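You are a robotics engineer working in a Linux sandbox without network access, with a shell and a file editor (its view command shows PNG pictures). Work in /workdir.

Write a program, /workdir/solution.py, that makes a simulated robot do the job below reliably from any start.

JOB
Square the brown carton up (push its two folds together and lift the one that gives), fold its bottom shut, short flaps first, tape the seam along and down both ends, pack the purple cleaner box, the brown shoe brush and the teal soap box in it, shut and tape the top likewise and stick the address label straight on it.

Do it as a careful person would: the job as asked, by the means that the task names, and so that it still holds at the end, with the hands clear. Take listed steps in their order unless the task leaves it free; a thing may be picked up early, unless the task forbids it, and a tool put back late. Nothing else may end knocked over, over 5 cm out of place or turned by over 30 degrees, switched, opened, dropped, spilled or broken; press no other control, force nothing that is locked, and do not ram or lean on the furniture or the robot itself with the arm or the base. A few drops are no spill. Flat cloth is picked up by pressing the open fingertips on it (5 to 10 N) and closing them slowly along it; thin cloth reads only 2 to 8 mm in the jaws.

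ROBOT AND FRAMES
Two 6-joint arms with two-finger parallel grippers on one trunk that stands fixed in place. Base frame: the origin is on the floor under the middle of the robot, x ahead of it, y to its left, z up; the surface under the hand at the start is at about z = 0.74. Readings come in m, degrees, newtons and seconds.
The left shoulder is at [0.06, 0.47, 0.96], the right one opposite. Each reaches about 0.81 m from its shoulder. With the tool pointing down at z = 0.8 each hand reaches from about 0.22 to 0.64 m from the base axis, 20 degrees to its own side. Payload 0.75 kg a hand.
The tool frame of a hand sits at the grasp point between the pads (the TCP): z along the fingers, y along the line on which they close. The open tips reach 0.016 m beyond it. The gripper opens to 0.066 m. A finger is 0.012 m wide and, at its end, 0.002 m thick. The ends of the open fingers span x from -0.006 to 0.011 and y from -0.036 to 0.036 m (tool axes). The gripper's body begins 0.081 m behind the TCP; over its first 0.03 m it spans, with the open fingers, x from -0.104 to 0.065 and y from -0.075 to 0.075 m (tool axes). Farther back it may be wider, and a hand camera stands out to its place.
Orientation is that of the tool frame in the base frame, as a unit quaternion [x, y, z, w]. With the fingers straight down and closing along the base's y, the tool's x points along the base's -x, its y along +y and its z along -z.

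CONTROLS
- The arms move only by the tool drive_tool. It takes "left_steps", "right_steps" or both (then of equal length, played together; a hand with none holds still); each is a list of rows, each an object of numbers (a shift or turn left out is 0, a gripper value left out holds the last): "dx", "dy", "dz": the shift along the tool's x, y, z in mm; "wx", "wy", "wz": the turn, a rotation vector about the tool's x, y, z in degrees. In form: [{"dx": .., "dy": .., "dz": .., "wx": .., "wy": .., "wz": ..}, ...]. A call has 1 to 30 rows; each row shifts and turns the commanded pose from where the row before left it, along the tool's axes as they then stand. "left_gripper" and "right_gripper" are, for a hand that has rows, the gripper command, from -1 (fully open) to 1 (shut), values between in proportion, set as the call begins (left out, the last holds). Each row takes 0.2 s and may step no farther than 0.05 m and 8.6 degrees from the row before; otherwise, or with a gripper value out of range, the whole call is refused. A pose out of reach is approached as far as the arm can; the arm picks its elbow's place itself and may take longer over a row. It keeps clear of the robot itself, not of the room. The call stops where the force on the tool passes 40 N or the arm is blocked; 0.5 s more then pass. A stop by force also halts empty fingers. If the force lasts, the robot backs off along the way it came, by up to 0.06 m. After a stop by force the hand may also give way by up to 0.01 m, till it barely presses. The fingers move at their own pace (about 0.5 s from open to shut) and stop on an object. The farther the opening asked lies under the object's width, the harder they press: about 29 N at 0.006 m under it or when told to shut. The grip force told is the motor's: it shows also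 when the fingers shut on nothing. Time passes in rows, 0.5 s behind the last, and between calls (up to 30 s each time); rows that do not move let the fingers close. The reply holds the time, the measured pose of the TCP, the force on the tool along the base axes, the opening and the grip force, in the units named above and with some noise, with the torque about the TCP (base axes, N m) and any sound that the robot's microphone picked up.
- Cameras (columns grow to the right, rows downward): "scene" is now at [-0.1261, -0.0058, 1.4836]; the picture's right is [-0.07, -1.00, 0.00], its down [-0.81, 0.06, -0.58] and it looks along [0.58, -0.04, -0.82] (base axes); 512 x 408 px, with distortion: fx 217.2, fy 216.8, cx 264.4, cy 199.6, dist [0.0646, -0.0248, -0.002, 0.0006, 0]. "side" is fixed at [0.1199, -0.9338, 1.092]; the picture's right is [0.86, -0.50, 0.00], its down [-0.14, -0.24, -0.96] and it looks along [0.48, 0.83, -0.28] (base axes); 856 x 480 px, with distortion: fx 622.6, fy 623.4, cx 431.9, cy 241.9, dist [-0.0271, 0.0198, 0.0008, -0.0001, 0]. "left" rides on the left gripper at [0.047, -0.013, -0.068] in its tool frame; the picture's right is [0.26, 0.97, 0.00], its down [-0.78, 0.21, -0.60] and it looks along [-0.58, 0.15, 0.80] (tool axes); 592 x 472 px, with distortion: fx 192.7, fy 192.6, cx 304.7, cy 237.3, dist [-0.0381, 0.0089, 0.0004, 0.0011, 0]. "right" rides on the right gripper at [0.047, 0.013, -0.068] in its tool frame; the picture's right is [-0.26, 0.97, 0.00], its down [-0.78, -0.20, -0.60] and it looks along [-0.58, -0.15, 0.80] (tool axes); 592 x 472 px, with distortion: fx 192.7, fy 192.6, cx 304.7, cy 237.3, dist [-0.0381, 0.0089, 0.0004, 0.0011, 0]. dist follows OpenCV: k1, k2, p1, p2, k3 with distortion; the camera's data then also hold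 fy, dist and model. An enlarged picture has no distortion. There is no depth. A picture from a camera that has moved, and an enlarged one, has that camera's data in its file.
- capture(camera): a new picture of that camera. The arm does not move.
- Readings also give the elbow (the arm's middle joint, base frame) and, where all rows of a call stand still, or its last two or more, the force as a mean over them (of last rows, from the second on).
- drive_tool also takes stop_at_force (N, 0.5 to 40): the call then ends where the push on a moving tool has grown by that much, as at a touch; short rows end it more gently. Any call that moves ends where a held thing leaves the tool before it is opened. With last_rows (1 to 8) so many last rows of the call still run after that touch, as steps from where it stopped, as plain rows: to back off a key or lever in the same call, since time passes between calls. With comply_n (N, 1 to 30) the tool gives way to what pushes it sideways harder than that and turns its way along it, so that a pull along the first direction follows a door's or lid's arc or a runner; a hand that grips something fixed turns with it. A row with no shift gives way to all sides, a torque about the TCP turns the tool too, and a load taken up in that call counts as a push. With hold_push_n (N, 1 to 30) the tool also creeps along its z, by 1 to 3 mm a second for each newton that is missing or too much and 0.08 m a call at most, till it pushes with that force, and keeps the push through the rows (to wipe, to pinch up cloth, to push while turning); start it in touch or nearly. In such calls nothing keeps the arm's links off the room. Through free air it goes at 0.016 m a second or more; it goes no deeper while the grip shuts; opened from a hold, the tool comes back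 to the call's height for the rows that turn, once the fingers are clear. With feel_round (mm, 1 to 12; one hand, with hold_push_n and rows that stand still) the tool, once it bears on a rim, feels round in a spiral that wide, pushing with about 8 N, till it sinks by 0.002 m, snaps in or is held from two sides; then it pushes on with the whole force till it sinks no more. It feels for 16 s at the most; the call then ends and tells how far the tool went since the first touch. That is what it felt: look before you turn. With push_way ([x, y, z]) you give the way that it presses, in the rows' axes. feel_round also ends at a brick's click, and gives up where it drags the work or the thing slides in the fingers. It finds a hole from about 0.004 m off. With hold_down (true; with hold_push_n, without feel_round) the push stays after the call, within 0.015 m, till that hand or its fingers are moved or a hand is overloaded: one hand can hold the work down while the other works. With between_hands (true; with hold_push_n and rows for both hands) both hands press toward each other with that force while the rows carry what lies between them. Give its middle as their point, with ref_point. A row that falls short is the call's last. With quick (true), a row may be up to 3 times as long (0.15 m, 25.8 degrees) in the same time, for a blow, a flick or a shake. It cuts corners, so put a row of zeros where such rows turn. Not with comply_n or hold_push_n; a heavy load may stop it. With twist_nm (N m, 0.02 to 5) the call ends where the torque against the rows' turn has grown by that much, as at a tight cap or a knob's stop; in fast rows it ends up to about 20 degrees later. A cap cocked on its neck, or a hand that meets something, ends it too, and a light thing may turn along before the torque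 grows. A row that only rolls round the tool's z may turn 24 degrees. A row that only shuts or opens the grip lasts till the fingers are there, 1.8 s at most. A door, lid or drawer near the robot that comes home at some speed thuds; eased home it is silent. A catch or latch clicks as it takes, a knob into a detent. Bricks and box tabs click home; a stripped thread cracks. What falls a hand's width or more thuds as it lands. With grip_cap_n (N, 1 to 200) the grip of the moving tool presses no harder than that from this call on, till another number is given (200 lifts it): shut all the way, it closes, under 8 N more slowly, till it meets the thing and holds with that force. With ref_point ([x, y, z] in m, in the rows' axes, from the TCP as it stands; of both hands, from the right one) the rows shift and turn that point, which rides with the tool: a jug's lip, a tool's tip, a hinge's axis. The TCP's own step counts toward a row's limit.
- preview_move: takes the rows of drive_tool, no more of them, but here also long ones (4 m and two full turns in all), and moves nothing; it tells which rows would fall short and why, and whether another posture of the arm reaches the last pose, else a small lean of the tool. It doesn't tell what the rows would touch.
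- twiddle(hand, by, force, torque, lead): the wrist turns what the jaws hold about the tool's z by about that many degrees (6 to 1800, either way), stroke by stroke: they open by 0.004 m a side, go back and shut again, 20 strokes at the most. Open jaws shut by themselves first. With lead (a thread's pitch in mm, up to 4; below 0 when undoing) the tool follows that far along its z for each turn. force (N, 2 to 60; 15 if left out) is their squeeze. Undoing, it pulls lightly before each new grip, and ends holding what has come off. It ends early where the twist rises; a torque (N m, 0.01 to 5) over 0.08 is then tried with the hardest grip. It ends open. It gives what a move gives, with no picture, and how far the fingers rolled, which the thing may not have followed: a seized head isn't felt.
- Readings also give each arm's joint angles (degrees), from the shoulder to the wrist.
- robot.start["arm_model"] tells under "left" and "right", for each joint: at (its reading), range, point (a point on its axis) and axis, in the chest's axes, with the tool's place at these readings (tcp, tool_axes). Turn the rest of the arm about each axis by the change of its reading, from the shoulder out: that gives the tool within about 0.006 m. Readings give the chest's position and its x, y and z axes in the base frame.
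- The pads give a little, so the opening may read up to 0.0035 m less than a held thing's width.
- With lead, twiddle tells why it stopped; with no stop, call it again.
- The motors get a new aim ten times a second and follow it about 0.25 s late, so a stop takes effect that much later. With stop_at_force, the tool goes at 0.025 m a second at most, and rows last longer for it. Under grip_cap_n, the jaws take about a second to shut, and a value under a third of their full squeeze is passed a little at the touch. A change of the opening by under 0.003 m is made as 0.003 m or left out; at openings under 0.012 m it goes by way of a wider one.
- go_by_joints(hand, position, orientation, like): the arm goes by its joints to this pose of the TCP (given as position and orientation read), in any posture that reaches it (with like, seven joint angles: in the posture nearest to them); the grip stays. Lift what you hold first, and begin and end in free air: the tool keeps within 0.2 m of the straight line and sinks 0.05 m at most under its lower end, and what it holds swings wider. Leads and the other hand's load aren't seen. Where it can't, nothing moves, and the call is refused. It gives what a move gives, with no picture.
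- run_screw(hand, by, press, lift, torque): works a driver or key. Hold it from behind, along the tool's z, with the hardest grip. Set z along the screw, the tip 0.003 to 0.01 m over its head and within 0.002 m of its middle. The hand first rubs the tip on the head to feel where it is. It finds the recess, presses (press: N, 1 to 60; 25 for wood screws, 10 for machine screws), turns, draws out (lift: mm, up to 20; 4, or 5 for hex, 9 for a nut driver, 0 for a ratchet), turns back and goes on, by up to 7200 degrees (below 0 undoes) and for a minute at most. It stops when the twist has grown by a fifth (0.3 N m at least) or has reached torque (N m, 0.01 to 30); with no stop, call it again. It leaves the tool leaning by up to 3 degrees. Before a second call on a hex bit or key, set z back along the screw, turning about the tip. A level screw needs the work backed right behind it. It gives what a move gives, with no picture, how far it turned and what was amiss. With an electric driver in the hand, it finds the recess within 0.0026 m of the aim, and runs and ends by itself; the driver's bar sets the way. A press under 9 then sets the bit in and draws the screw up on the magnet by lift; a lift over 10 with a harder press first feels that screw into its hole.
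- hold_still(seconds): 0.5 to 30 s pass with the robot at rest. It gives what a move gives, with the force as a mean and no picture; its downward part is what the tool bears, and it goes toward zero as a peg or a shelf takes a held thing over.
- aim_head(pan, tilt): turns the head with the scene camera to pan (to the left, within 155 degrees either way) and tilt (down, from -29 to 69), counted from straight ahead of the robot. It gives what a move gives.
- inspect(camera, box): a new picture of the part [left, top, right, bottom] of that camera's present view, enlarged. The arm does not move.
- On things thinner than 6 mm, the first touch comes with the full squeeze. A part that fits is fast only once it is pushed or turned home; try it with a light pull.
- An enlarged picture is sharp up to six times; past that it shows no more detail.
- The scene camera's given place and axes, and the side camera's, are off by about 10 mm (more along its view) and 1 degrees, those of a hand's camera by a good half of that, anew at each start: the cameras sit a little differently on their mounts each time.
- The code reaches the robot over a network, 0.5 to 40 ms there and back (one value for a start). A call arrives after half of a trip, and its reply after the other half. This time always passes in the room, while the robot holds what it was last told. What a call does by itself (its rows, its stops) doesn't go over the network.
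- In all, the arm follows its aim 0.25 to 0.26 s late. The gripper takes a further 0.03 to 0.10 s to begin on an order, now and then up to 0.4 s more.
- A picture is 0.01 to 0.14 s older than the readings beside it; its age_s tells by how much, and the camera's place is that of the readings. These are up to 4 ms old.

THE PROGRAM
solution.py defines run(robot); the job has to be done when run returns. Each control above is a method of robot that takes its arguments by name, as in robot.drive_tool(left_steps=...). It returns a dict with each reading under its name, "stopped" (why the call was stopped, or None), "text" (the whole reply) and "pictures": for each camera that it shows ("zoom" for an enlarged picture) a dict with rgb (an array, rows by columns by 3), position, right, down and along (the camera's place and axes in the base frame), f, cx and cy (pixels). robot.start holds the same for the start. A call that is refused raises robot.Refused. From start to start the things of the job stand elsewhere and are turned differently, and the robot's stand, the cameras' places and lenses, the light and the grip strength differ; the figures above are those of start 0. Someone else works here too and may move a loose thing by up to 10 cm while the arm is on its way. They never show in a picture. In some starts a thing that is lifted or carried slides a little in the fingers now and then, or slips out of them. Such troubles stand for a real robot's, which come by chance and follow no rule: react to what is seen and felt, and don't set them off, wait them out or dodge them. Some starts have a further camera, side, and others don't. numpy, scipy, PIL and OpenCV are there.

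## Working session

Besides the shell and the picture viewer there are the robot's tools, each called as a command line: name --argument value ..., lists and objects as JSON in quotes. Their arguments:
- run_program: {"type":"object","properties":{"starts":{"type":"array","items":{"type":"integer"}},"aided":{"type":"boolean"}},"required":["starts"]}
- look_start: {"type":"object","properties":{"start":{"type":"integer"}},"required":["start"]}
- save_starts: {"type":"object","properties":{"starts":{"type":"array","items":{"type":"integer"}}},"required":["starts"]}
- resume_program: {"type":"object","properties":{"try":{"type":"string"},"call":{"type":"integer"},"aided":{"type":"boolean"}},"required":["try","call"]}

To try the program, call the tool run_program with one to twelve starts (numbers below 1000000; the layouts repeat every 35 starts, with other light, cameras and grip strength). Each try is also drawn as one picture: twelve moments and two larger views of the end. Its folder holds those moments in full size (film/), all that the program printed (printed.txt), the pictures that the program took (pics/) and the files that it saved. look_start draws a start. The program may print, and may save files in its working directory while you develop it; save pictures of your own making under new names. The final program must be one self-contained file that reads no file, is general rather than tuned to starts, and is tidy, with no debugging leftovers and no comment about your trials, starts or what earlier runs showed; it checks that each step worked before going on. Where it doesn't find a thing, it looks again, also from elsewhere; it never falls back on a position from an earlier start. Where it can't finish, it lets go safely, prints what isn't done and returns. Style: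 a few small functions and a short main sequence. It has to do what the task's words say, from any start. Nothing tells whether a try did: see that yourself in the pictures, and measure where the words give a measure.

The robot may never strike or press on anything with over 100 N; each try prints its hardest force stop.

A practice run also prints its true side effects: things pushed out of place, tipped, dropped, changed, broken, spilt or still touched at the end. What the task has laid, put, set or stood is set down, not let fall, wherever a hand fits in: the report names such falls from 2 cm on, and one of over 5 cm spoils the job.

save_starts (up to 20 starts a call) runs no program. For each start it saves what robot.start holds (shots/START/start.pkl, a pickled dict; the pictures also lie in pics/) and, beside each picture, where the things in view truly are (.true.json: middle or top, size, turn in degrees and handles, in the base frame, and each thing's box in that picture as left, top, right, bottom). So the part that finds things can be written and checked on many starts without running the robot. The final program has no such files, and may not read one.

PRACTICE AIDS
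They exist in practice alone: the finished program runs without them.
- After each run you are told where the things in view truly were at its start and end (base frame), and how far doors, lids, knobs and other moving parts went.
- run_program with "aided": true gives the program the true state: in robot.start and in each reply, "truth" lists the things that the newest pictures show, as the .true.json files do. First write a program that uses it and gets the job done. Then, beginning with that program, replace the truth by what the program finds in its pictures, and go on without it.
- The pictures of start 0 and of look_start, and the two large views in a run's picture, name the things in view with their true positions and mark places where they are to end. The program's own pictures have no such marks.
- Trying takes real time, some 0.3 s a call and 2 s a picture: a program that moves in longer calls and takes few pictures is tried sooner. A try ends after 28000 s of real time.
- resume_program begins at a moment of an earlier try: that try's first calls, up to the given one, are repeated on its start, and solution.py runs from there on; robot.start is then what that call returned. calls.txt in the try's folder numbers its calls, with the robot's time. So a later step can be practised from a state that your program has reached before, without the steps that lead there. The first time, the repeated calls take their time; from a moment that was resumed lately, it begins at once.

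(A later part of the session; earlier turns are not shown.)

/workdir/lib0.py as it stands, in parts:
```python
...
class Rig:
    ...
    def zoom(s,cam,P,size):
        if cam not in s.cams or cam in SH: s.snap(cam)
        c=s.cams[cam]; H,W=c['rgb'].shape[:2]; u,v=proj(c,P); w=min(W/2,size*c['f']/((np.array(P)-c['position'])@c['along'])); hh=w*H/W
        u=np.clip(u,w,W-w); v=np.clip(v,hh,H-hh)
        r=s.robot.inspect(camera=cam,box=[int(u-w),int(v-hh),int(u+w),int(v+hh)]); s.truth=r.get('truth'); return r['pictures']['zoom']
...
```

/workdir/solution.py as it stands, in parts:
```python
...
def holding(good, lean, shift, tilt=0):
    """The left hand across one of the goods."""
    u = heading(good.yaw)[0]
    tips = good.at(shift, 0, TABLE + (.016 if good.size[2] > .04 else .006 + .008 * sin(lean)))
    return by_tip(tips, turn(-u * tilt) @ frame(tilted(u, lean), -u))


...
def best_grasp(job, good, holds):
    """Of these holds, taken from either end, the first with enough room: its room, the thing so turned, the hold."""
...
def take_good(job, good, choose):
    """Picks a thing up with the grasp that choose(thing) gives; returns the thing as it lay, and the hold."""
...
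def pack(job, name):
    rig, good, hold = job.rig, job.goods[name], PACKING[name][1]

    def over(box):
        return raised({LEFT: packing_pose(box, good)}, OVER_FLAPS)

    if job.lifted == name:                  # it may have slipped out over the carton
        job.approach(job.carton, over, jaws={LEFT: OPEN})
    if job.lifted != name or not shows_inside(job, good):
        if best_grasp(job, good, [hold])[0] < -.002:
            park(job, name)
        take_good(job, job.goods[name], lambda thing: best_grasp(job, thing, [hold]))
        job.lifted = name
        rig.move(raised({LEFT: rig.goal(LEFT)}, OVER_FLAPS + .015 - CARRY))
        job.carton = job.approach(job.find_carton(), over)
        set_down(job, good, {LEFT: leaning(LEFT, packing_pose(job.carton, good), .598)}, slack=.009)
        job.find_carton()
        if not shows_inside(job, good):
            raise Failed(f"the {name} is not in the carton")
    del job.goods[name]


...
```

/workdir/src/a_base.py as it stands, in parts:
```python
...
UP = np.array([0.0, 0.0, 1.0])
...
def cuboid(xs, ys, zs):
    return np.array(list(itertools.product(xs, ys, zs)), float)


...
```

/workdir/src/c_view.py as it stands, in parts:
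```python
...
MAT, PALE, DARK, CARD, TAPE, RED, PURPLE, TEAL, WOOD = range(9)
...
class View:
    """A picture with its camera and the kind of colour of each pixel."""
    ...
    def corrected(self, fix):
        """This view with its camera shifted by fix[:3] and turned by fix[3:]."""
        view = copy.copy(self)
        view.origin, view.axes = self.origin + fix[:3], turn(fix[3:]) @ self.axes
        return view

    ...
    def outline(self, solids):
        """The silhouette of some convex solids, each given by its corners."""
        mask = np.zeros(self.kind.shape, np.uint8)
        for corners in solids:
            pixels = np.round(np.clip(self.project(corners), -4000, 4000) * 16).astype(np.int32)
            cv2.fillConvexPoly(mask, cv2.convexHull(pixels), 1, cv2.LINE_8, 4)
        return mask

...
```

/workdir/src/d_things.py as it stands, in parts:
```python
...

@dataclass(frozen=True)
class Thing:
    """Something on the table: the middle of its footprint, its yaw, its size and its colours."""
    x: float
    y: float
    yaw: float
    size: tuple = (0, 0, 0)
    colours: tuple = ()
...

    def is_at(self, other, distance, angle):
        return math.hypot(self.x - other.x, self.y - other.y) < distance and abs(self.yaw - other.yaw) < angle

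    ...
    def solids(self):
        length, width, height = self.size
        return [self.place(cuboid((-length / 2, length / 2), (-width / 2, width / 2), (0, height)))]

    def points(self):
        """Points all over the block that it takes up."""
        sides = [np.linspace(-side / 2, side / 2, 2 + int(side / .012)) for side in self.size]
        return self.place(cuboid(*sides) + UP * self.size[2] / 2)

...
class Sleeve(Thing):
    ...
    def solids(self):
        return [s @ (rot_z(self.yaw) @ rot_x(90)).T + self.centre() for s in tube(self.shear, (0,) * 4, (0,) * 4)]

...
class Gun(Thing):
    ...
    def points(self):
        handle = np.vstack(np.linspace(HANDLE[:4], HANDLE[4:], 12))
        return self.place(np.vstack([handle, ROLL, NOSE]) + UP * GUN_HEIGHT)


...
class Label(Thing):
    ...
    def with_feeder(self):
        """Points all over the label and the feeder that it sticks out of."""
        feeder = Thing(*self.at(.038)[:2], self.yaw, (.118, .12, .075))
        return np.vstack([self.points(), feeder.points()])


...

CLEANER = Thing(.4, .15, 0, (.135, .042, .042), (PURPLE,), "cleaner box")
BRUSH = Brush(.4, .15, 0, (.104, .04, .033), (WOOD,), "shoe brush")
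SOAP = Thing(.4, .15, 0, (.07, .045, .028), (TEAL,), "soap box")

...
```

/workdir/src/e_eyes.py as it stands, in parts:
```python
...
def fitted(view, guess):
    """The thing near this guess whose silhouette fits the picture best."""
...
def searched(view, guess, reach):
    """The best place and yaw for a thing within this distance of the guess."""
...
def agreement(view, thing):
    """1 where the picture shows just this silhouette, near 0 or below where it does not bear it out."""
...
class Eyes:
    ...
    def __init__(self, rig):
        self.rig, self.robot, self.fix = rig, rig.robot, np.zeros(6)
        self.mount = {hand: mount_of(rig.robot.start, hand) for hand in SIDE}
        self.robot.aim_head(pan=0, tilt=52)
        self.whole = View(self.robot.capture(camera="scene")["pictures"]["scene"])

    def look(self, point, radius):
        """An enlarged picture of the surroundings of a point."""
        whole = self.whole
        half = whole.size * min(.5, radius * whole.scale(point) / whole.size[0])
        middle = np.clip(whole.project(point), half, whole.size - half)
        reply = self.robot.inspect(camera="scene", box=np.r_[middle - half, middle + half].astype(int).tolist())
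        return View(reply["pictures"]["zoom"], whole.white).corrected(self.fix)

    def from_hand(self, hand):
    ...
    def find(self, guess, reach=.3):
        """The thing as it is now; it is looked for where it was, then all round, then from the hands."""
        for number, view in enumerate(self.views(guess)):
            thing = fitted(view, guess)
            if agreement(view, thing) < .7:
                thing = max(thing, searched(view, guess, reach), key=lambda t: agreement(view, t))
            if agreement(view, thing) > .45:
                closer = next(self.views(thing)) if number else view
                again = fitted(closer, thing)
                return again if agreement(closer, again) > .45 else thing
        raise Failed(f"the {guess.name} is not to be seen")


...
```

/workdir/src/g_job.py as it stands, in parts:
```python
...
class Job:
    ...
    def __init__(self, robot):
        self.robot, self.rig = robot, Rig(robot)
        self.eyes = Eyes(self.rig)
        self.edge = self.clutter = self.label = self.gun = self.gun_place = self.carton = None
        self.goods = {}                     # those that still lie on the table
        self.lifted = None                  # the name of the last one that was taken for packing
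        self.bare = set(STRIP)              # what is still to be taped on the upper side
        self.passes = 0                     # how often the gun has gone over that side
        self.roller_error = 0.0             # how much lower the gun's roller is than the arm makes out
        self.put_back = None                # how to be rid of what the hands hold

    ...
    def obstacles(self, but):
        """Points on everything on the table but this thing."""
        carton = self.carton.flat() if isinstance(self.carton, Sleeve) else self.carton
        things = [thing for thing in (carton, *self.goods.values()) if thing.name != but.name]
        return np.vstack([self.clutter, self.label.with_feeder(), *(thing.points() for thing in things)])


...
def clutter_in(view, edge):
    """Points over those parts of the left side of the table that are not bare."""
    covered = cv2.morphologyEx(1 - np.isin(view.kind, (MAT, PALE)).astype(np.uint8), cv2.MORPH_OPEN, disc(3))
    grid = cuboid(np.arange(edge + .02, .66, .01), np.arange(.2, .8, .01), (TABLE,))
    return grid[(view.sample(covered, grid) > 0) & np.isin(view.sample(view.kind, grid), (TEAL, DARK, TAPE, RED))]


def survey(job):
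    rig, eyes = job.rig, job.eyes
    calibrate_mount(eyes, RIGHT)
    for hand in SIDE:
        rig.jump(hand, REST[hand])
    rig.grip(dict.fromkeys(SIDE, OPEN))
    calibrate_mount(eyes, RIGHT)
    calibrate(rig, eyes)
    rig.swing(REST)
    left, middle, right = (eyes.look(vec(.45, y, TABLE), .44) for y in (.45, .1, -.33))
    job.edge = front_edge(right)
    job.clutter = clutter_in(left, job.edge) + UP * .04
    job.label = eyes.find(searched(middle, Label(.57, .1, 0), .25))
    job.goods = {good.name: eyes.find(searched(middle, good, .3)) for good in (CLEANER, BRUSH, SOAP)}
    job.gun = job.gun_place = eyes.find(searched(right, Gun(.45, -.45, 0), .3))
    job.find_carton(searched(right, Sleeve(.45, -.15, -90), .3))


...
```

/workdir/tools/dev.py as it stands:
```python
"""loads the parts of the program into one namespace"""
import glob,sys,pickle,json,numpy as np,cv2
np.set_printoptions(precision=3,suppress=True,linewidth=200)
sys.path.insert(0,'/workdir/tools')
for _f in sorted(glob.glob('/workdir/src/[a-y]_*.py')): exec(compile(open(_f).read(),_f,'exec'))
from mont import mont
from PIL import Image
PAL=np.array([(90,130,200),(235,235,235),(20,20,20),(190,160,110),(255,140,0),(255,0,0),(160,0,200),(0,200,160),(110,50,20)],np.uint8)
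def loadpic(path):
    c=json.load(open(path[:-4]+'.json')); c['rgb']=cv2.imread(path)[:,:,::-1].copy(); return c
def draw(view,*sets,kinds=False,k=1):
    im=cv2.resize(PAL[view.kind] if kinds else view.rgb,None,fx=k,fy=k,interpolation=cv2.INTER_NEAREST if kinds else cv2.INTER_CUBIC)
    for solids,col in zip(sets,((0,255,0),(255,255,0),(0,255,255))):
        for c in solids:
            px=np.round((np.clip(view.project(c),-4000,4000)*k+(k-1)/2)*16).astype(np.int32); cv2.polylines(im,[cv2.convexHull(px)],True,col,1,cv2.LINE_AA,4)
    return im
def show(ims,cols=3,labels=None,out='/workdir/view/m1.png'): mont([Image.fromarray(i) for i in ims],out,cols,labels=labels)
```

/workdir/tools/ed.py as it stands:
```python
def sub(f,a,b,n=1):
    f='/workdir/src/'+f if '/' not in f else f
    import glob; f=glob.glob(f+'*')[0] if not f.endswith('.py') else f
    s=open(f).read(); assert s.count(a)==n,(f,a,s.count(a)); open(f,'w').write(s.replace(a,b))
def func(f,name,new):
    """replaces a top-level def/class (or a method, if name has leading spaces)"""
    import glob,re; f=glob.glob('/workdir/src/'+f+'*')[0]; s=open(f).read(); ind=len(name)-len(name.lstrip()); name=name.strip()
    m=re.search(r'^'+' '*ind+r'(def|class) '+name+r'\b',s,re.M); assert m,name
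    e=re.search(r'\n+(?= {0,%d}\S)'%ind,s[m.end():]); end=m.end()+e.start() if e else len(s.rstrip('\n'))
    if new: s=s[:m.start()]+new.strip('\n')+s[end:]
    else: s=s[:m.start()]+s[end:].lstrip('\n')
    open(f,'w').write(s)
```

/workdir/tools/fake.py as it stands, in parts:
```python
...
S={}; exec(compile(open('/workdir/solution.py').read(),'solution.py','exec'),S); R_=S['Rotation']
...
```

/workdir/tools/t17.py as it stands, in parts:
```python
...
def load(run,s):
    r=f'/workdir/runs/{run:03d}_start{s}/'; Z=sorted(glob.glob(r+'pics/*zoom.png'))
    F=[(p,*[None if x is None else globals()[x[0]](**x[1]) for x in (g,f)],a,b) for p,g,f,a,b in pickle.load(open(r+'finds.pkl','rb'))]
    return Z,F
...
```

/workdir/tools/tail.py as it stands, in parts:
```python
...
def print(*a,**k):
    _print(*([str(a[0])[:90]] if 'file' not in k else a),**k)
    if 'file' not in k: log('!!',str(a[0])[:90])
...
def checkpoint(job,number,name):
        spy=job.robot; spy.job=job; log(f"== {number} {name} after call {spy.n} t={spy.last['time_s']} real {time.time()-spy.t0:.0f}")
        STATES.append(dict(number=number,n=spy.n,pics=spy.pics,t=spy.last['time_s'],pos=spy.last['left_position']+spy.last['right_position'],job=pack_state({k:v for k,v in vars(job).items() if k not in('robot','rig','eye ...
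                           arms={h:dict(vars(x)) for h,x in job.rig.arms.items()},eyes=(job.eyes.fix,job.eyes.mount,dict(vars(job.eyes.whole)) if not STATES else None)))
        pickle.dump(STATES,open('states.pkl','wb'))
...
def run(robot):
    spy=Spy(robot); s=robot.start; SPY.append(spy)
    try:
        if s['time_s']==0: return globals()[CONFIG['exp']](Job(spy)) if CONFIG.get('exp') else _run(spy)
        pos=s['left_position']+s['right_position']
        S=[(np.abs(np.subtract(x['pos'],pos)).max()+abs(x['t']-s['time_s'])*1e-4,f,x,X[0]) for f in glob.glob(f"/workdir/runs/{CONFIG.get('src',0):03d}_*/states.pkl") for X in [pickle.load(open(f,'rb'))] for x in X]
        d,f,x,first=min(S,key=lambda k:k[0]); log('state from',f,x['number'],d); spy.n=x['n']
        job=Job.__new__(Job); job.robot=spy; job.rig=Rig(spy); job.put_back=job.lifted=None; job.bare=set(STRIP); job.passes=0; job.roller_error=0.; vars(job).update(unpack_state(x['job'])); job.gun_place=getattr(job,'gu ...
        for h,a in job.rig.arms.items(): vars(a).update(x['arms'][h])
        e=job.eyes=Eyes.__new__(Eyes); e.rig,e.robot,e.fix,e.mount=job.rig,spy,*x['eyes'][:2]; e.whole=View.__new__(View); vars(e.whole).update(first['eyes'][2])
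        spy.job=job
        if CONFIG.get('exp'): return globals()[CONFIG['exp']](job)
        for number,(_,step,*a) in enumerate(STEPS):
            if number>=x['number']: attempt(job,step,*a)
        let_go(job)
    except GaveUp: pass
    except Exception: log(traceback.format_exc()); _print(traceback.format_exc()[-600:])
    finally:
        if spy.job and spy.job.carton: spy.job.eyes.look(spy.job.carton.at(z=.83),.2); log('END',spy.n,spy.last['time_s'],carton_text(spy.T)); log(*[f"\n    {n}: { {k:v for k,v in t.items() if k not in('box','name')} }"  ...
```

View /workdir/view/m1.png

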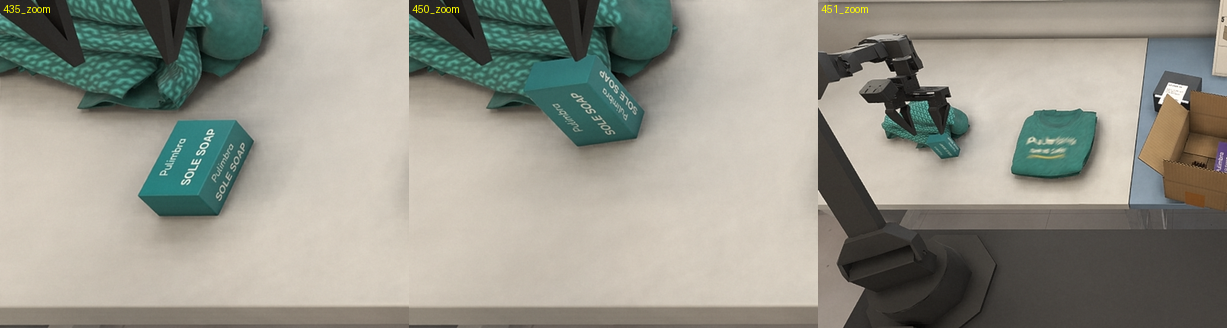

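```bash
cd /workdir/tools && cat > /tmp/e3.py <<'EOF'
from ed import *
sub('d_','''    def is_at(self, other''','''    def ways(self):
        """The ways that it may come to rest."""
        return [self]

    def is_at(self, other''')
sub('d_','''CLEANER = Thing(''','''@dataclass(frozen=True)
class Soap(Thing):
    def ways(self):
        return [replace(self, size=size) for size in ((.07, .045, .028), (.045, .028, .07))]


CLEANER = Thing(''')
sub('d_','SOAP = Thing(','SOAP = Soap(')
sub('e_','''            thing = fitted(view, guess)
            if agreement(view, thing) < .7:
                thing = max(thing, searched(view, guess, reach), key=lambda t: agreement(view, t))
''','''            thing, ways = fitted(view, guess), guess.ways()
            if agreement(view, thing) < (.7 if len(ways) == 1 else .9):
                thing = max(thing, *(searched(view, way, reach) for way in ways), key=lambda t: agreement(view, t))
''')
sub('e_','''        self.rig, self.robot, self.fix = rig, rig.robot, np.zeros(6)
''','''        self.rig, self.robot, self.fix = rig, rig.robot, np.zeros(6)
        self.clutter = np.zeros((0, 3))     # the points of the table that other things cover
''')
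sub('e_','''        return View(reply["pictures"]["zoom"], whole.white).corrected(self.fix)
''','''        view = View(reply["pictures"]["zoom"], whole.white).corrected(self.fix)
        cluttered = view.outline(self.clutter[:, None] + cuboid((-.008, .008), (-.008, .008), (0,)))
        view.kind[(cluttered > 0) & (view.kind == TEAL)] = DARK         # cloth is not to be taken for the soap box
        return view
''')
sub('g_','self.edge = self.clutter = self.label','self.edge = self.label')
sub('g_','return np.vstack([self.clutter, self.label.with_feeder(), *(thing.points() for thing in things)])','return np.vstack([self.eyes.clutter + UP * .04, self.label.with_feeder(), *(t.points() for t in things)])')
sub('g_','''    job.clutter = clutter_in(left, job.edge) + UP * .04
''','''    eyes.clutter = clutter_in(left, job.edge)
''')
sub('h_','(.016 if good.size[2] > .04 else','(good.size[2] - .026 if good.size[2] > .04 else')
sub('h_','        take_good(job, job.goods[name], lambda thing: best_grasp(job, thing, [hold]))','        good, _ = take_good(job, job.goods[name], lambda thing: best_grasp(job, thing, [hold]))')
s=open('tail.py').read()
s=s.replace("dict(vars(job.eyes.whole)) if not STATES else None)))","dict(vars(job.eyes.whole)) if not STATES else None,job.eyes.clutter)))")
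s=s.replace("e.whole=View.__new__(View);","e.clutter=x['eyes'][3] if len(x['eyes'])>3 else job.clutter-UP*.04; e.whole=View.__new__(View);")
open('tail.py','w').write(s)
EOF
PYTHONPATH=.:$PYTHONPATH python /tmp/e3.py; grep -n "clutter" mock.py fake.py; cat > /tmp/t5.py <<'EOF'
from dev import *
import time
def run_dir(d,only=None):
    F=pickle.load(open(d+'/finds.pkl','rb')); P=sorted(glob.glob(d+'/pics/*zoom.png')); S=pickle.load(open(d+'/states.pkl','rb')); cl=S[-1]['job']['clutter']-UP*.04
    for p,g,f,fix,white in F:
        if g[1]['name']!='soap box' or p>=len(P): continue
        p=p-1 if f is None else p
        v=View(loadpic(P[p]),white).corrected(fix); m=v.outline(cl[:,None]+cuboid((-.008,.008),(-.008,.008),(0,))); v.kind[(m>0)&(v.kind==TEAL)]=DARK
        guess=Soap(**g[1]); t=fitted(v,guess); a=agreement(v,t)
        if a<.9:
            c=[searched(v,w,.3) for w in guess.ways()]; print(d[-11:],p,'%.2f'%a,[f"{agreement(v,k):.2f} {k.x:.3f} {k.y:.3f} {k.yaw:.0f}" for k in c],f and (round(f[1]['x'],3),round(f[1]['y'],3)))
            if f is None and only: only.append(draw(v,c[0].solids(),c[1].solids(),kinds=True))
ims=[0]
for d in sorted(glob.glob('/workdir/runs/08[56]_*'))+sorted(glob.glob('/workdir/runs/09[35]_*')):
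    try: run_dir(d,ims)
    except (FileNotFoundError,KeyError) as e: pass
show(ims[1:3],2)
EOF
PYTHONPATH=.:$PYTHONPATH python /tmp/t5.py
```

```text
mock.py:41:        if job.clutter is not None: P['clutter']=job.clutter
mock.py:74:    job.carton=job.gun=job.clutter=None; job.goods={}; job.bare=set(STRIP)
mock.py:78:    job.clutter=np.vstack([cuboid(np.arange(.07,.33,.01)+job.edge,np.arange(.1,.36,.01)+o['y0'],(TABLE+.04,)),cuboid(np.arange(.2,.42,.01)+job.edge,np.arange(.55,.75,.01)+o['y0'],(TABLE+.04,))])
/085_start0 102 0.79 ['0.78 0.290 0.577 -92', '-0.08 0.277 0.559 -66'] (0.291, 0.577)
/085_start1 24 0.21 ['0.22 0.454 0.201 -94', '-0.81 0.442 0.185 78'] (0.454, 0.201)
/085_start1 27 0.24 ['0.24 0.454 0.201 85', '-0.80 0.440 0.185 70'] (0.454, 0.201)
/085_start1 28 0.14 ['0.14 0.454 0.200 85', '-0.82 0.444 0.185 -98'] (0.454, 0.2)
/085_start1 102 0.89 ['0.89 0.447 0.304 -90', '-0.06 0.427 0.294 80'] (0.447, 0.304)
085_start11 100 0.85 ['0.86 0.331 0.338 0', '0.51 0.317 0.327 -6'] (0.331, 0.339)
085_start11 101 0.67 ['0.67 0.387 0.330 4', '0.46 0.372 0.325 -16'] (0.387, 0.329)
085_start11 102 0.74 ['0.74 0.387 0.325 -0', '0.35 0.371 0.315 -12'] (0.387, 0.325)
085_start13 142 0.89 ['0.89 0.539 0.600 -92', '-0.36 0.516 0.578 -76'] (0.539, 0.6)
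085_start14 24 0.84 ['0.83 0.463 0.016 -17', '0.37 0.445 0.016 -39'] (0.463, 0.016)
085_start14 31 0.85 ['0.85 0.463 0.016 -16', '0.39 0.445 0.016 -37'] (0.463, 0.016)
085_start14 32 0.84 ['0.84 0.463 0.016 -16', '0.39 0.445 0.016 -34'] (0.463, 0.016)
085_start14 169 0.67 ['0.66 0.556 0.469 86', '-0.43 0.534 0.454 -90'] (0.557, 0.469)
085_start14 170 0.67 ['0.67 0.556 0.469 -92', '-0.42 0.531 0.453 -85'] (0.556, 0.469)
085_start16 24 0.90 ['0.89 0.399 0.009 82', '-0.17 0.382 0.007 58'] (0.399, 0.009)
085_start16 100 0.69 ['0.70 0.290 0.603 -91', '-0.04 0.277 0.583 -76'] (0.29, 0.603)
085_start18 24 0.69 ['0.69 0.454 0.178 -87', '-0.08 0.440 0.164 72'] (0.454, 0.179)
085_start18 31 0.71 ['0.72 0.454 0.179 -87', '-0.08 0.442 0.165 82'] (0.454, 0.179)
085_start18 32 0.75 ['0.75 0.454 0.178 -87', '-0.05 0.441 0.165 82'] (0.454, 0.179)
085_start18 34 0.90 ['0.90 0.383 0.180 -87', '-0.16 0.366 0.177 74'] (0.383, 0.18)
085_start18 101 0.74 ['0.76 0.282 0.618 -92', '-0.12 0.268 0.596 -74'] (0.283, 0.618)
/085_start2 33 0.86 ['0.86 0.375 0.146 -87', '-0.15 0.360 0.143 -108'] (0.375, 0.146)
/085_start2 34 0.83 ['0.84 0.375 0.146 -86', '-0.12 0.360 0.144 71'] (0.375, 0.146)
/085_start2 102 0.69 ['0.70 0.287 0.612 -93', '-0.15 0.271 0.589 -74'] (0.287, 0.612)
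/085_start4 24 0.68 ['0.69 0.401 0.182 -25', '0.23 0.383 0.174 -26'] (0.401, 0.182)
/085_start4 31 0.71 ['0.72 0.401 0.183 -24', '0.24 0.385 0.174 -27'] (0.402, 0.182)
/085_start4 32 0.70 ['0.71 0.400 0.182 -23', '0.25 0.384 0.173 -24'] (0.4, 0.183)
/085_start4 33 0.84 ['0.84 0.333 0.206 -25', '0.34 0.317 0.199 -31'] (0.333, 0.206)
/085_start4 34 0.83 ['0.82 0.333 0.205 -25', '0.34 0.316 0.198 -27'] (0.333, 0.206)
/085_start4 36 0.87 ['0.87 0.330 0.208 -34', '0.28 0.311 0.203 -34'] (0.33, 0.208)
/085_start4 37 0.84 ['0.84 0.330 0.208 -35', '0.25 0.312 0.201 -32'] (0.33, 0.208)
/085_start4 132 0.68 ['0.67 0.565 0.574 -91', '-0.51 0.544 0.557 -89'] (0.565, 0.573)
/085_start8 24 0.13 ['0.13 0.454 0.200 -82', '-0.77 0.444 0.185 -88'] (0.454, 0.2)
/085_start8 31 0.32 ['0.32 0.454 0.200 -82', '-0.72 0.445 0.184 -80'] (0.454, 0.2)
/085_start8 32 0.30 ['0.29 0.454 0.200 -82', '-0.72 0.436 0.181 -76'] (0.454, 0.2)
/085_start8 116 0.61 ['0.62 0.304 0.682 -94', '-0.21 0.292 0.656 -70'] (0.304, 0.681)
086_start19 24 0.82 ['0.82 0.436 0.130 -12', '0.33 0.417 0.126 -25'] (0.436, 0.13)
086_start19 96 0.73 ['0.74 0.294 0.598 -93', '-0.11 0.279 0.577 -73'] (0.294, 0.597)
086_start21 98 0.72 ['0.72 0.309 0.302 -1', '0.50 0.295 0.291 -3'] (0.31, 0.302)
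086_start21 99 0.70 ['0.70 0.310 0.301 -0', '0.43 0.295 0.292 -4'] (0.31, 0.302)
086_start22 24 0.86 ['0.86 0.456 0.081 78', '-0.14 0.437 0.078 60'] (0.456, 0.081)
086_start22 125 0.77 ['0.77 0.298 0.536 -92', '-0.02 0.284 0.518 -75'] (0.298, 0.536)
086_start23 24 0.88 ['0.88 0.441 0.097 87', '-0.21 0.423 0.092 63'] (0.441, 0.097)
086_start23 36 0.88 ['0.88 0.441 0.097 -93', '-0.17 0.423 0.090 62'] (0.441, 0.097)
086_start23 38 0.87 ['0.88 0.373 0.122 87', '-0.09 0.356 0.116 70'] (0.373, 0.123)
086_start23 39 0.87 ['0.86 0.373 0.122 -94', '-0.05 0.359 0.121 -115'] (0.373, 0.121)
086_start23 105 0.71 ['0.71 0.333 0.585 0', '-0.27 0.315 0.562 -3'] (0.333, 0.585)
086_start24 192 0.83 ['0.83 0.342 0.616 -93', '-0.16 0.326 0.594 -70'] (0.342, 0.616)
086_start25 24 0.64 ['0.64 0.453 0.176 22', '0.48 0.435 0.169 -70'] (0.453, 0.176)
086_start25 31 0.64 ['0.64 0.453 0.175 22', '0.48 0.434 0.169 -69'] (0.453, 0.176)
086_start25 32 0.64 ['0.64 0.453 0.175 22', '0.48 0.434 0.168 -70'] (0.453, 0.176)
086_start25 96 0.73 ['0.74 0.559 0.585 -91', '-0.50 0.534 0.563 -81'] (0.559, 0.586)
086_start26 121 0.83 ['0.84 0.342 0.637 -92', '-0.17 0.325 0.614 -72'] (0.342, 0.636)
086_start27 24 0.85 ['0.85 0.477 0.169 -82', '0.01 0.459 0.157 74'] (0.477, 0.17)
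086_start27 33 0.85 ['0.85 0.477 0.169 -82', '0.02 0.460 0.157 72'] (0.477, 0.17)
086_start27 34 0.88 ['0.87 0.477 0.170 -82', '0.05 0.460 0.157 72'] (0.477, 0.17)
086_start27 36 0.90 ['0.90 0.408 0.154 -82', '0.00 0.392 0.143 73'] (0.408, 0.154)
086_start27 99 0.71 ['0.71 0.293 0.670 -94', '-0.20 0.280 0.648 -3'] (0.293, 0.67)
086_start27 100 0.70 ['0.70 0.365 0.695 86', '-0.32 0.349 0.672 -9'] (0.365, 0.696)
086_start27 101 0.71 ['0.71 0.365 0.695 -96', '-0.31 0.348 0.672 -4'] (0.365, 0.695)
086_start28 102 0.73 ['0.71 0.377 0.620 -3', '-0.34 0.357 0.597 -6'] (0.376, 0.62)
086_start29 24 0.88 ['0.88 0.440 0.075 -82', '-0.22 0.422 0.077 70'] (0.44, 0.075)
086_start29 29 0.90 ['0.90 0.440 0.075 -83', '-0.23 0.423 0.069 -54'] (0.44, 0.075)
086_start29 30 0.90 ['0.90 0.440 0.075 -83', '-0.21 0.421 0.077 -57'] (0.439, 0.075)
086_start29 117 0.70 ['0.70 0.426 0.536 -92', '-0.31 0.403 0.515 -84'] (0.427, 0.536)
086_start30 98 0.70 ['0.72 0.554 0.535 -90', '-0.44 0.524 0.516 -86'] (0.554, 0.536)
093_start20 107 0.77 ['0.78 0.566 0.590 -90', '-0.47 0.536 0.566 -88'] (0.565, 0.591)
093_start20 109 0.78 ['0.78 0.564 0.603 -90', '-0.49 0.534 0.577 -87'] (0.564, 0.602)
093_start31 24 0.86 ['0.87 0.437 -0.046 -81', '-0.21 0.419 -0.043 -58'] (0.437, -0.045)
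093_start31 31 0.89 ['0.89 0.437 -0.045 -80', '-0.18 0.419 -0.042 -57'] (0.437, -0.046)
093_start32 86 0.80 ['0.81 0.405 0.632 -92', '-0.28 0.384 0.608 -74'] (0.405, 0.632)
093_start33 34 0.90 ['0.89 0.380 0.068 -93', '-0.12 0.364 0.065 63'] (0.38, 0.068)
093_start34 24 0.90 ['0.90 0.474 0.054 -89', '-0.28 0.457 0.050 64'] (0.474, 0.054)
093_start34 86 0.71 ['0.70 0.512 0.596 -93', '-0.45 0.486 0.571 -84'] (0.512, 0.596)
095_start24 36 -1.00 ['0.90 0.411 0.137 -88', '-0.26 0.394 0.132 70'] (0.411, 0.137)
095_start31 24 0.87 ['0.88 0.438 -0.046 -81', '-0.17 0.419 -0.041 -59'] (0.437, -0.045)
095_start31 85 0.80 ['0.81 0.403 0.631 0', '-0.34 0.382 0.605 -2'] (0.403, 0.63)
095_start31 86 0.80 ['0.80 0.403 0.630 3', '-0.36 0.382 0.604 -7'] (0.404, 0.63)
095_start31 88 0.34 ['0.35 0.463 0.671 56', '0.59 0.451 0.655 -88'] None
095_start31 90 0.35 ['0.35 0.463 0.671 56', '0.59 0.451 0.655 -88'] None
095_start31 92 0.35 ['0.34 0.463 0.671 56', '0.59 0.451 0.655 -88'] None
095_start32 87 0.82 ['0.84 0.406 0.634 -91', '-0.27 0.386 0.609 -76'] (0.407, 0.634)
095_start33 107 0.76 ['0.77 0.568 0.583 -91', '-0.46 0.547 0.565 -21'] (0.568, 0.583)
/095_start6 88 0.78 ['0.78 0.488 0.602 -93', '-0.37 0.466 0.579 -77'] (0.49, 0.602)
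/095_start6 89 0.80 ['0.82 0.425 0.596 -90', '-0.28 0.404 0.573 -76'] (0.426, 0.596)
/095_start6 90 0.80 ['0.82 0.424 0.596 -90', '-0.28 0.402 0.572 -81'] (0.424, 0.596)
```

```bash
cd /workdir; wc -l src/*.py; cat src/e_eyes.py
```

```text
  111 src/a_base.py
  320 src/b_robot.py
  118 src/c_view.py
  205 src/d_things.py
  172 src/e_eyes.py
   59 src/f_calibrate.py
  106 src/g_job.py
  172 src/h_goods.py
  131 src/i_erect.py
  213 src/j_fold.py
  252 src/k_tape.py
   72 src/l_label.py
   68 src/m_main.py
 1999 total


# ------------------------------------------------------------------ finding things

FINGER = {side: np.array([(x, side * y, z) for z, xs, ys in ((.016, (-.0013, .0087), (0,)),
                                                             (-.014, (-.012, .0137), (.002, .014)))
                          for x in xs for y in ys]) + vec(0, side * OPEN / 2, 0) for side in (1, -1)}


def middle_of(thing):
    corners = np.vstack(thing.solids())
    return (corners.min(0) + corners.max(0)) / 2


def votes_for(view, thing):
    contra = [kind for kind in thing.background if kind not in thing.colours]
    return view.votes(thing.colours, contra, .004 * view.scale(middle_of(thing)))


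def ringed(view, thing):
    """A template that is +1 on the thing's silhouette and -1 on a ring round it."""
    mask = view.outline(thing.solids())
    return 2.0 * mask - cv2.dilate(mask, disc(min(.009 * view.scale(middle_of(thing)), 15)))


def fitted(view, guess):
    """The thing near this guess whose silhouette fits the picture best."""
    votes, names = votes_for(view, guess), ("x", "y", "yaw") + guess.loose
    start = vec(*(getattr(guess, name) for name in names))

    def thing(values):
        return replace(guess, **dict(zip(names, values.tolist())))

    def score(values):
        return view.score(votes, thing(values).solids()) - 3 * np.abs(values - start)[3:].sum()

    return thing(climb(score, start, (.006, .006, 3) + (8,) * len(guess.loose)))


def searched(view, guess, reach):
    """The best place and yaw for a thing within this distance of the guess."""
    votes, middle, found = votes_for(view, guess), middle_of(guess), []
    for yaw in guess.yaws:
        thing = replace(guess, yaw=yaw)
        shift, score = best_shift(votes, ringed(view, thing), min(reach * view.scale(middle), 400))
        found.append((score, thing.moved(view.on_level(view.project(middle) + shift, middle[2]) - middle)))
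    best = [fitted(view, thing) for _, thing in sorted(found, key=lambda item: -item[0])[:2]]
    return max(best, key=lambda thing: agreement(view, thing))


def agreement(view, thing):
    """1 where the picture shows just this silhouette, near 0 or below where it does not bear it out."""
    votes, template = votes_for(view, thing), ringed(view, thing)
    pixels = view.project(np.vstack(thing.solids()))
    inside, ring = votes[template > 0], votes[template < 0]
    if (pixels < 0).any() or (pixels > view.size).any() or not len(ring) or (inside > 0).mean() < .3:
        return -1.0
    return 1 - 4 * (inside < 0).sum() / (inside != 0).sum() - 1.5 * (ring > 0).mean()


def fingertips(view, pose, reach):
    """Those of the two open fingertips that show clearly: each one's place in the tool's frame, and its pixel."""
    votes = np.where(view.kind == DARK, 1, -1).astype(np.float32)
    tips = {side: FINGER[side][:2].mean(0) for side in FINGER}
    scale, templates = view.scale(pose[0]), {}
    for side, tip in tips.items():
        window = np.zeros(view.kind.shape, np.uint8)
        cv2.circle(window, np.int32(view.project(pose[0] + pose[1] @ tip)).tolist(), int(.015 * scale), 1, -1)
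        templates[side] = window * (2.0 * view.outline([FINGER[side] @ pose[1].T + pose[0]]) - 1)
    rough, _ = best_shift(votes, sum(templates.values()), reach * scale)
    found = []
    for side, template in templates.items():
        shift, score = best_shift(votes, np.roll(template, rough[::-1].astype(int), (0, 1)), .007 * scale)
        if score > .8 * np.abs(template).sum():
            found.append((tips[side], view.project(pose[0] + pose[1] @ tips[side]) + rough + shift))
    return found


def mount_of(reply, hand):
    """The pose of a hand's camera in the tool's frame."""
    view, R = View(reply["pictures"][hand]), Rotation.from_quat(reply[f"{hand}_orientation"]).as_matrix()
    return R.T @ (view.origin - reply[f"{hand}_position"]), R.T @ view.axes


class Eyes:
    """The head camera, held still, and the cameras on the hands."""

    def __init__(self, rig):
        self.rig, self.robot, self.fix = rig, rig.robot, np.zeros(6)
        self.clutter = np.zeros((0, 3))     # the points of the table that other things cover
        self.mount = {hand: mount_of(rig.robot.start, hand) for hand in SIDE}
        self.robot.aim_head(pan=0, tilt=52)
        self.whole = View(self.robot.capture(camera="scene")["pictures"]["scene"])

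    def look(self, point, radius):
        """An enlarged picture of the surroundings of a point."""
        whole = self.whole
        half = whole.size * min(.5, radius * whole.scale(point) / whole.size[0])
        middle = np.clip(whole.project(point), half, whole.size - half)
        reply = self.robot.inspect(camera="scene", box=np.r_[middle - half, middle + half].astype(int).tolist())
        view = View(reply["pictures"]["zoom"], whole.white).corrected(self.fix)
        cluttered = view.outline(self.clutter[:, None] + cuboid((-.008, .008), (-.008, .008), (0,)))
        view.kind[(cluttered > 0) & (view.kind == TEAL)] = DARK         # cloth is not to be taken for the soap box
        return view

    def from_hand(self, hand):
        view, (p, R) = View(self.robot.capture(camera=hand)["pictures"][hand], self.whole.white), self.rig.pose(hand)
        view.origin, view.axes = p + R @ self.mount[hand][0], R @ self.mount[hand][1]
        return view

    def views(self, thing):
        """Pictures that may show a thing: a close one, a wide one, and what the hands see."""
        radius = np.ptp(np.vstack(thing.solids()), axis=0).max() * .65 + .11
        yield self.look(middle_of(thing), radius)
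        yield self.look(middle_of(thing), .55)
        for hand in SIDE:
            yield self.from_hand(hand)

    def find(self, guess, reach=.3):
        """The thing as it is now; it is looked for where it was, then all round, then from the hands."""
        for number, view in enumerate(self.views(guess)):
            thing, ways = fitted(view, guess), guess.ways()
            if agreement(view, thing) < (.7 if len(ways) == 1 else .9):
                thing = max(thing, *(searched(view, way, reach) for way in ways), key=lambda t: agreement(view, t))
            if agreement(view, thing) > .45:
                closer = next(self.views(thing)) if number else view
                again = fitted(closer, thing)
                return again if agreement(closer, again) > .45 else thing
        raise Failed(f"the {guess.name} is not to be seen")


def gun_in_tool(sag, skew, *shift):
    """The gun's pose in the tool's frame, once it has sagged about the jaws' axis and slewed between them."""
    axes = rot_y(-sag) @ rot_x(180) @ rot_z(-skew)
    return vec(*shift) - axes @ GUN_GRIP, axes


def held_gun(view, pose):
    """The place of the roller and the gun's axes in the tool's frame, as the hand's camera shows them."""
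    reddish = (view.hue[..., 0] > .2) & (view.hue.sum(2) > .17) & (view.light > .06)
    red = np.where(reddish, 1, -1).astype(np.float32)
    whole = np.maximum(red, view.votes((TAPE,), (MAT, PALE)))

    def parts(values, *solids):
        p, R = gun_in_tool(*values)
        return [(solid @ R.T + p) @ pose[1].T + pose[0] for solid in solids]

    def score(values):
        return view.score(red, parts(values, HANDLE, HUB)) + .3 * view.score(whole, parts(values, ROLL))

    rough = sorted(itertools.product(range(-15, 66, 5), (-5, 3, 11), (-.01, .005, .02), (0,), (.006,)), key=score)
    best = max((climb(score, start, (2, 2, .003, .001, .002)) for start in rough[-4:]), key=score)
    p, R = gun_in_tool(*best)
    return p + R @ ROLLER, R


def lined_up(view, pose, held):
    """The held gun, shifted and swung sideways till it matches the head camera's picture."""
    roller, axes = pose[0] + pose[1] @ held[0], pose[1] @ held[1]
    seen = np.where(view.kind == DARK, 0, np.clip((view.hue[..., 0] - .26) / .05, -1, 1)).astype(np.float32)
    area = (.01 * view.scale(roller)) ** 2

    def gun(x):
        return roller + axes[:, 2] * x[0], axes @ rot_y(x[1])

    def score(x):
        p, R = gun(x)
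        solids = [(solid - ROLLER) @ R.T + p + view.axes[:, 1] * x[2] for solid in (HANDLE, ROLL, HUB, BAND)]
        return view.score(seen, solids) / area - (x[2] / .005) ** 2

    p, R = gun(climb(score, (0, 0, 0), (.006, 2, .004), 4))
    return pose[1].T @ (p - pose[0]), pose[1].T @ R
```

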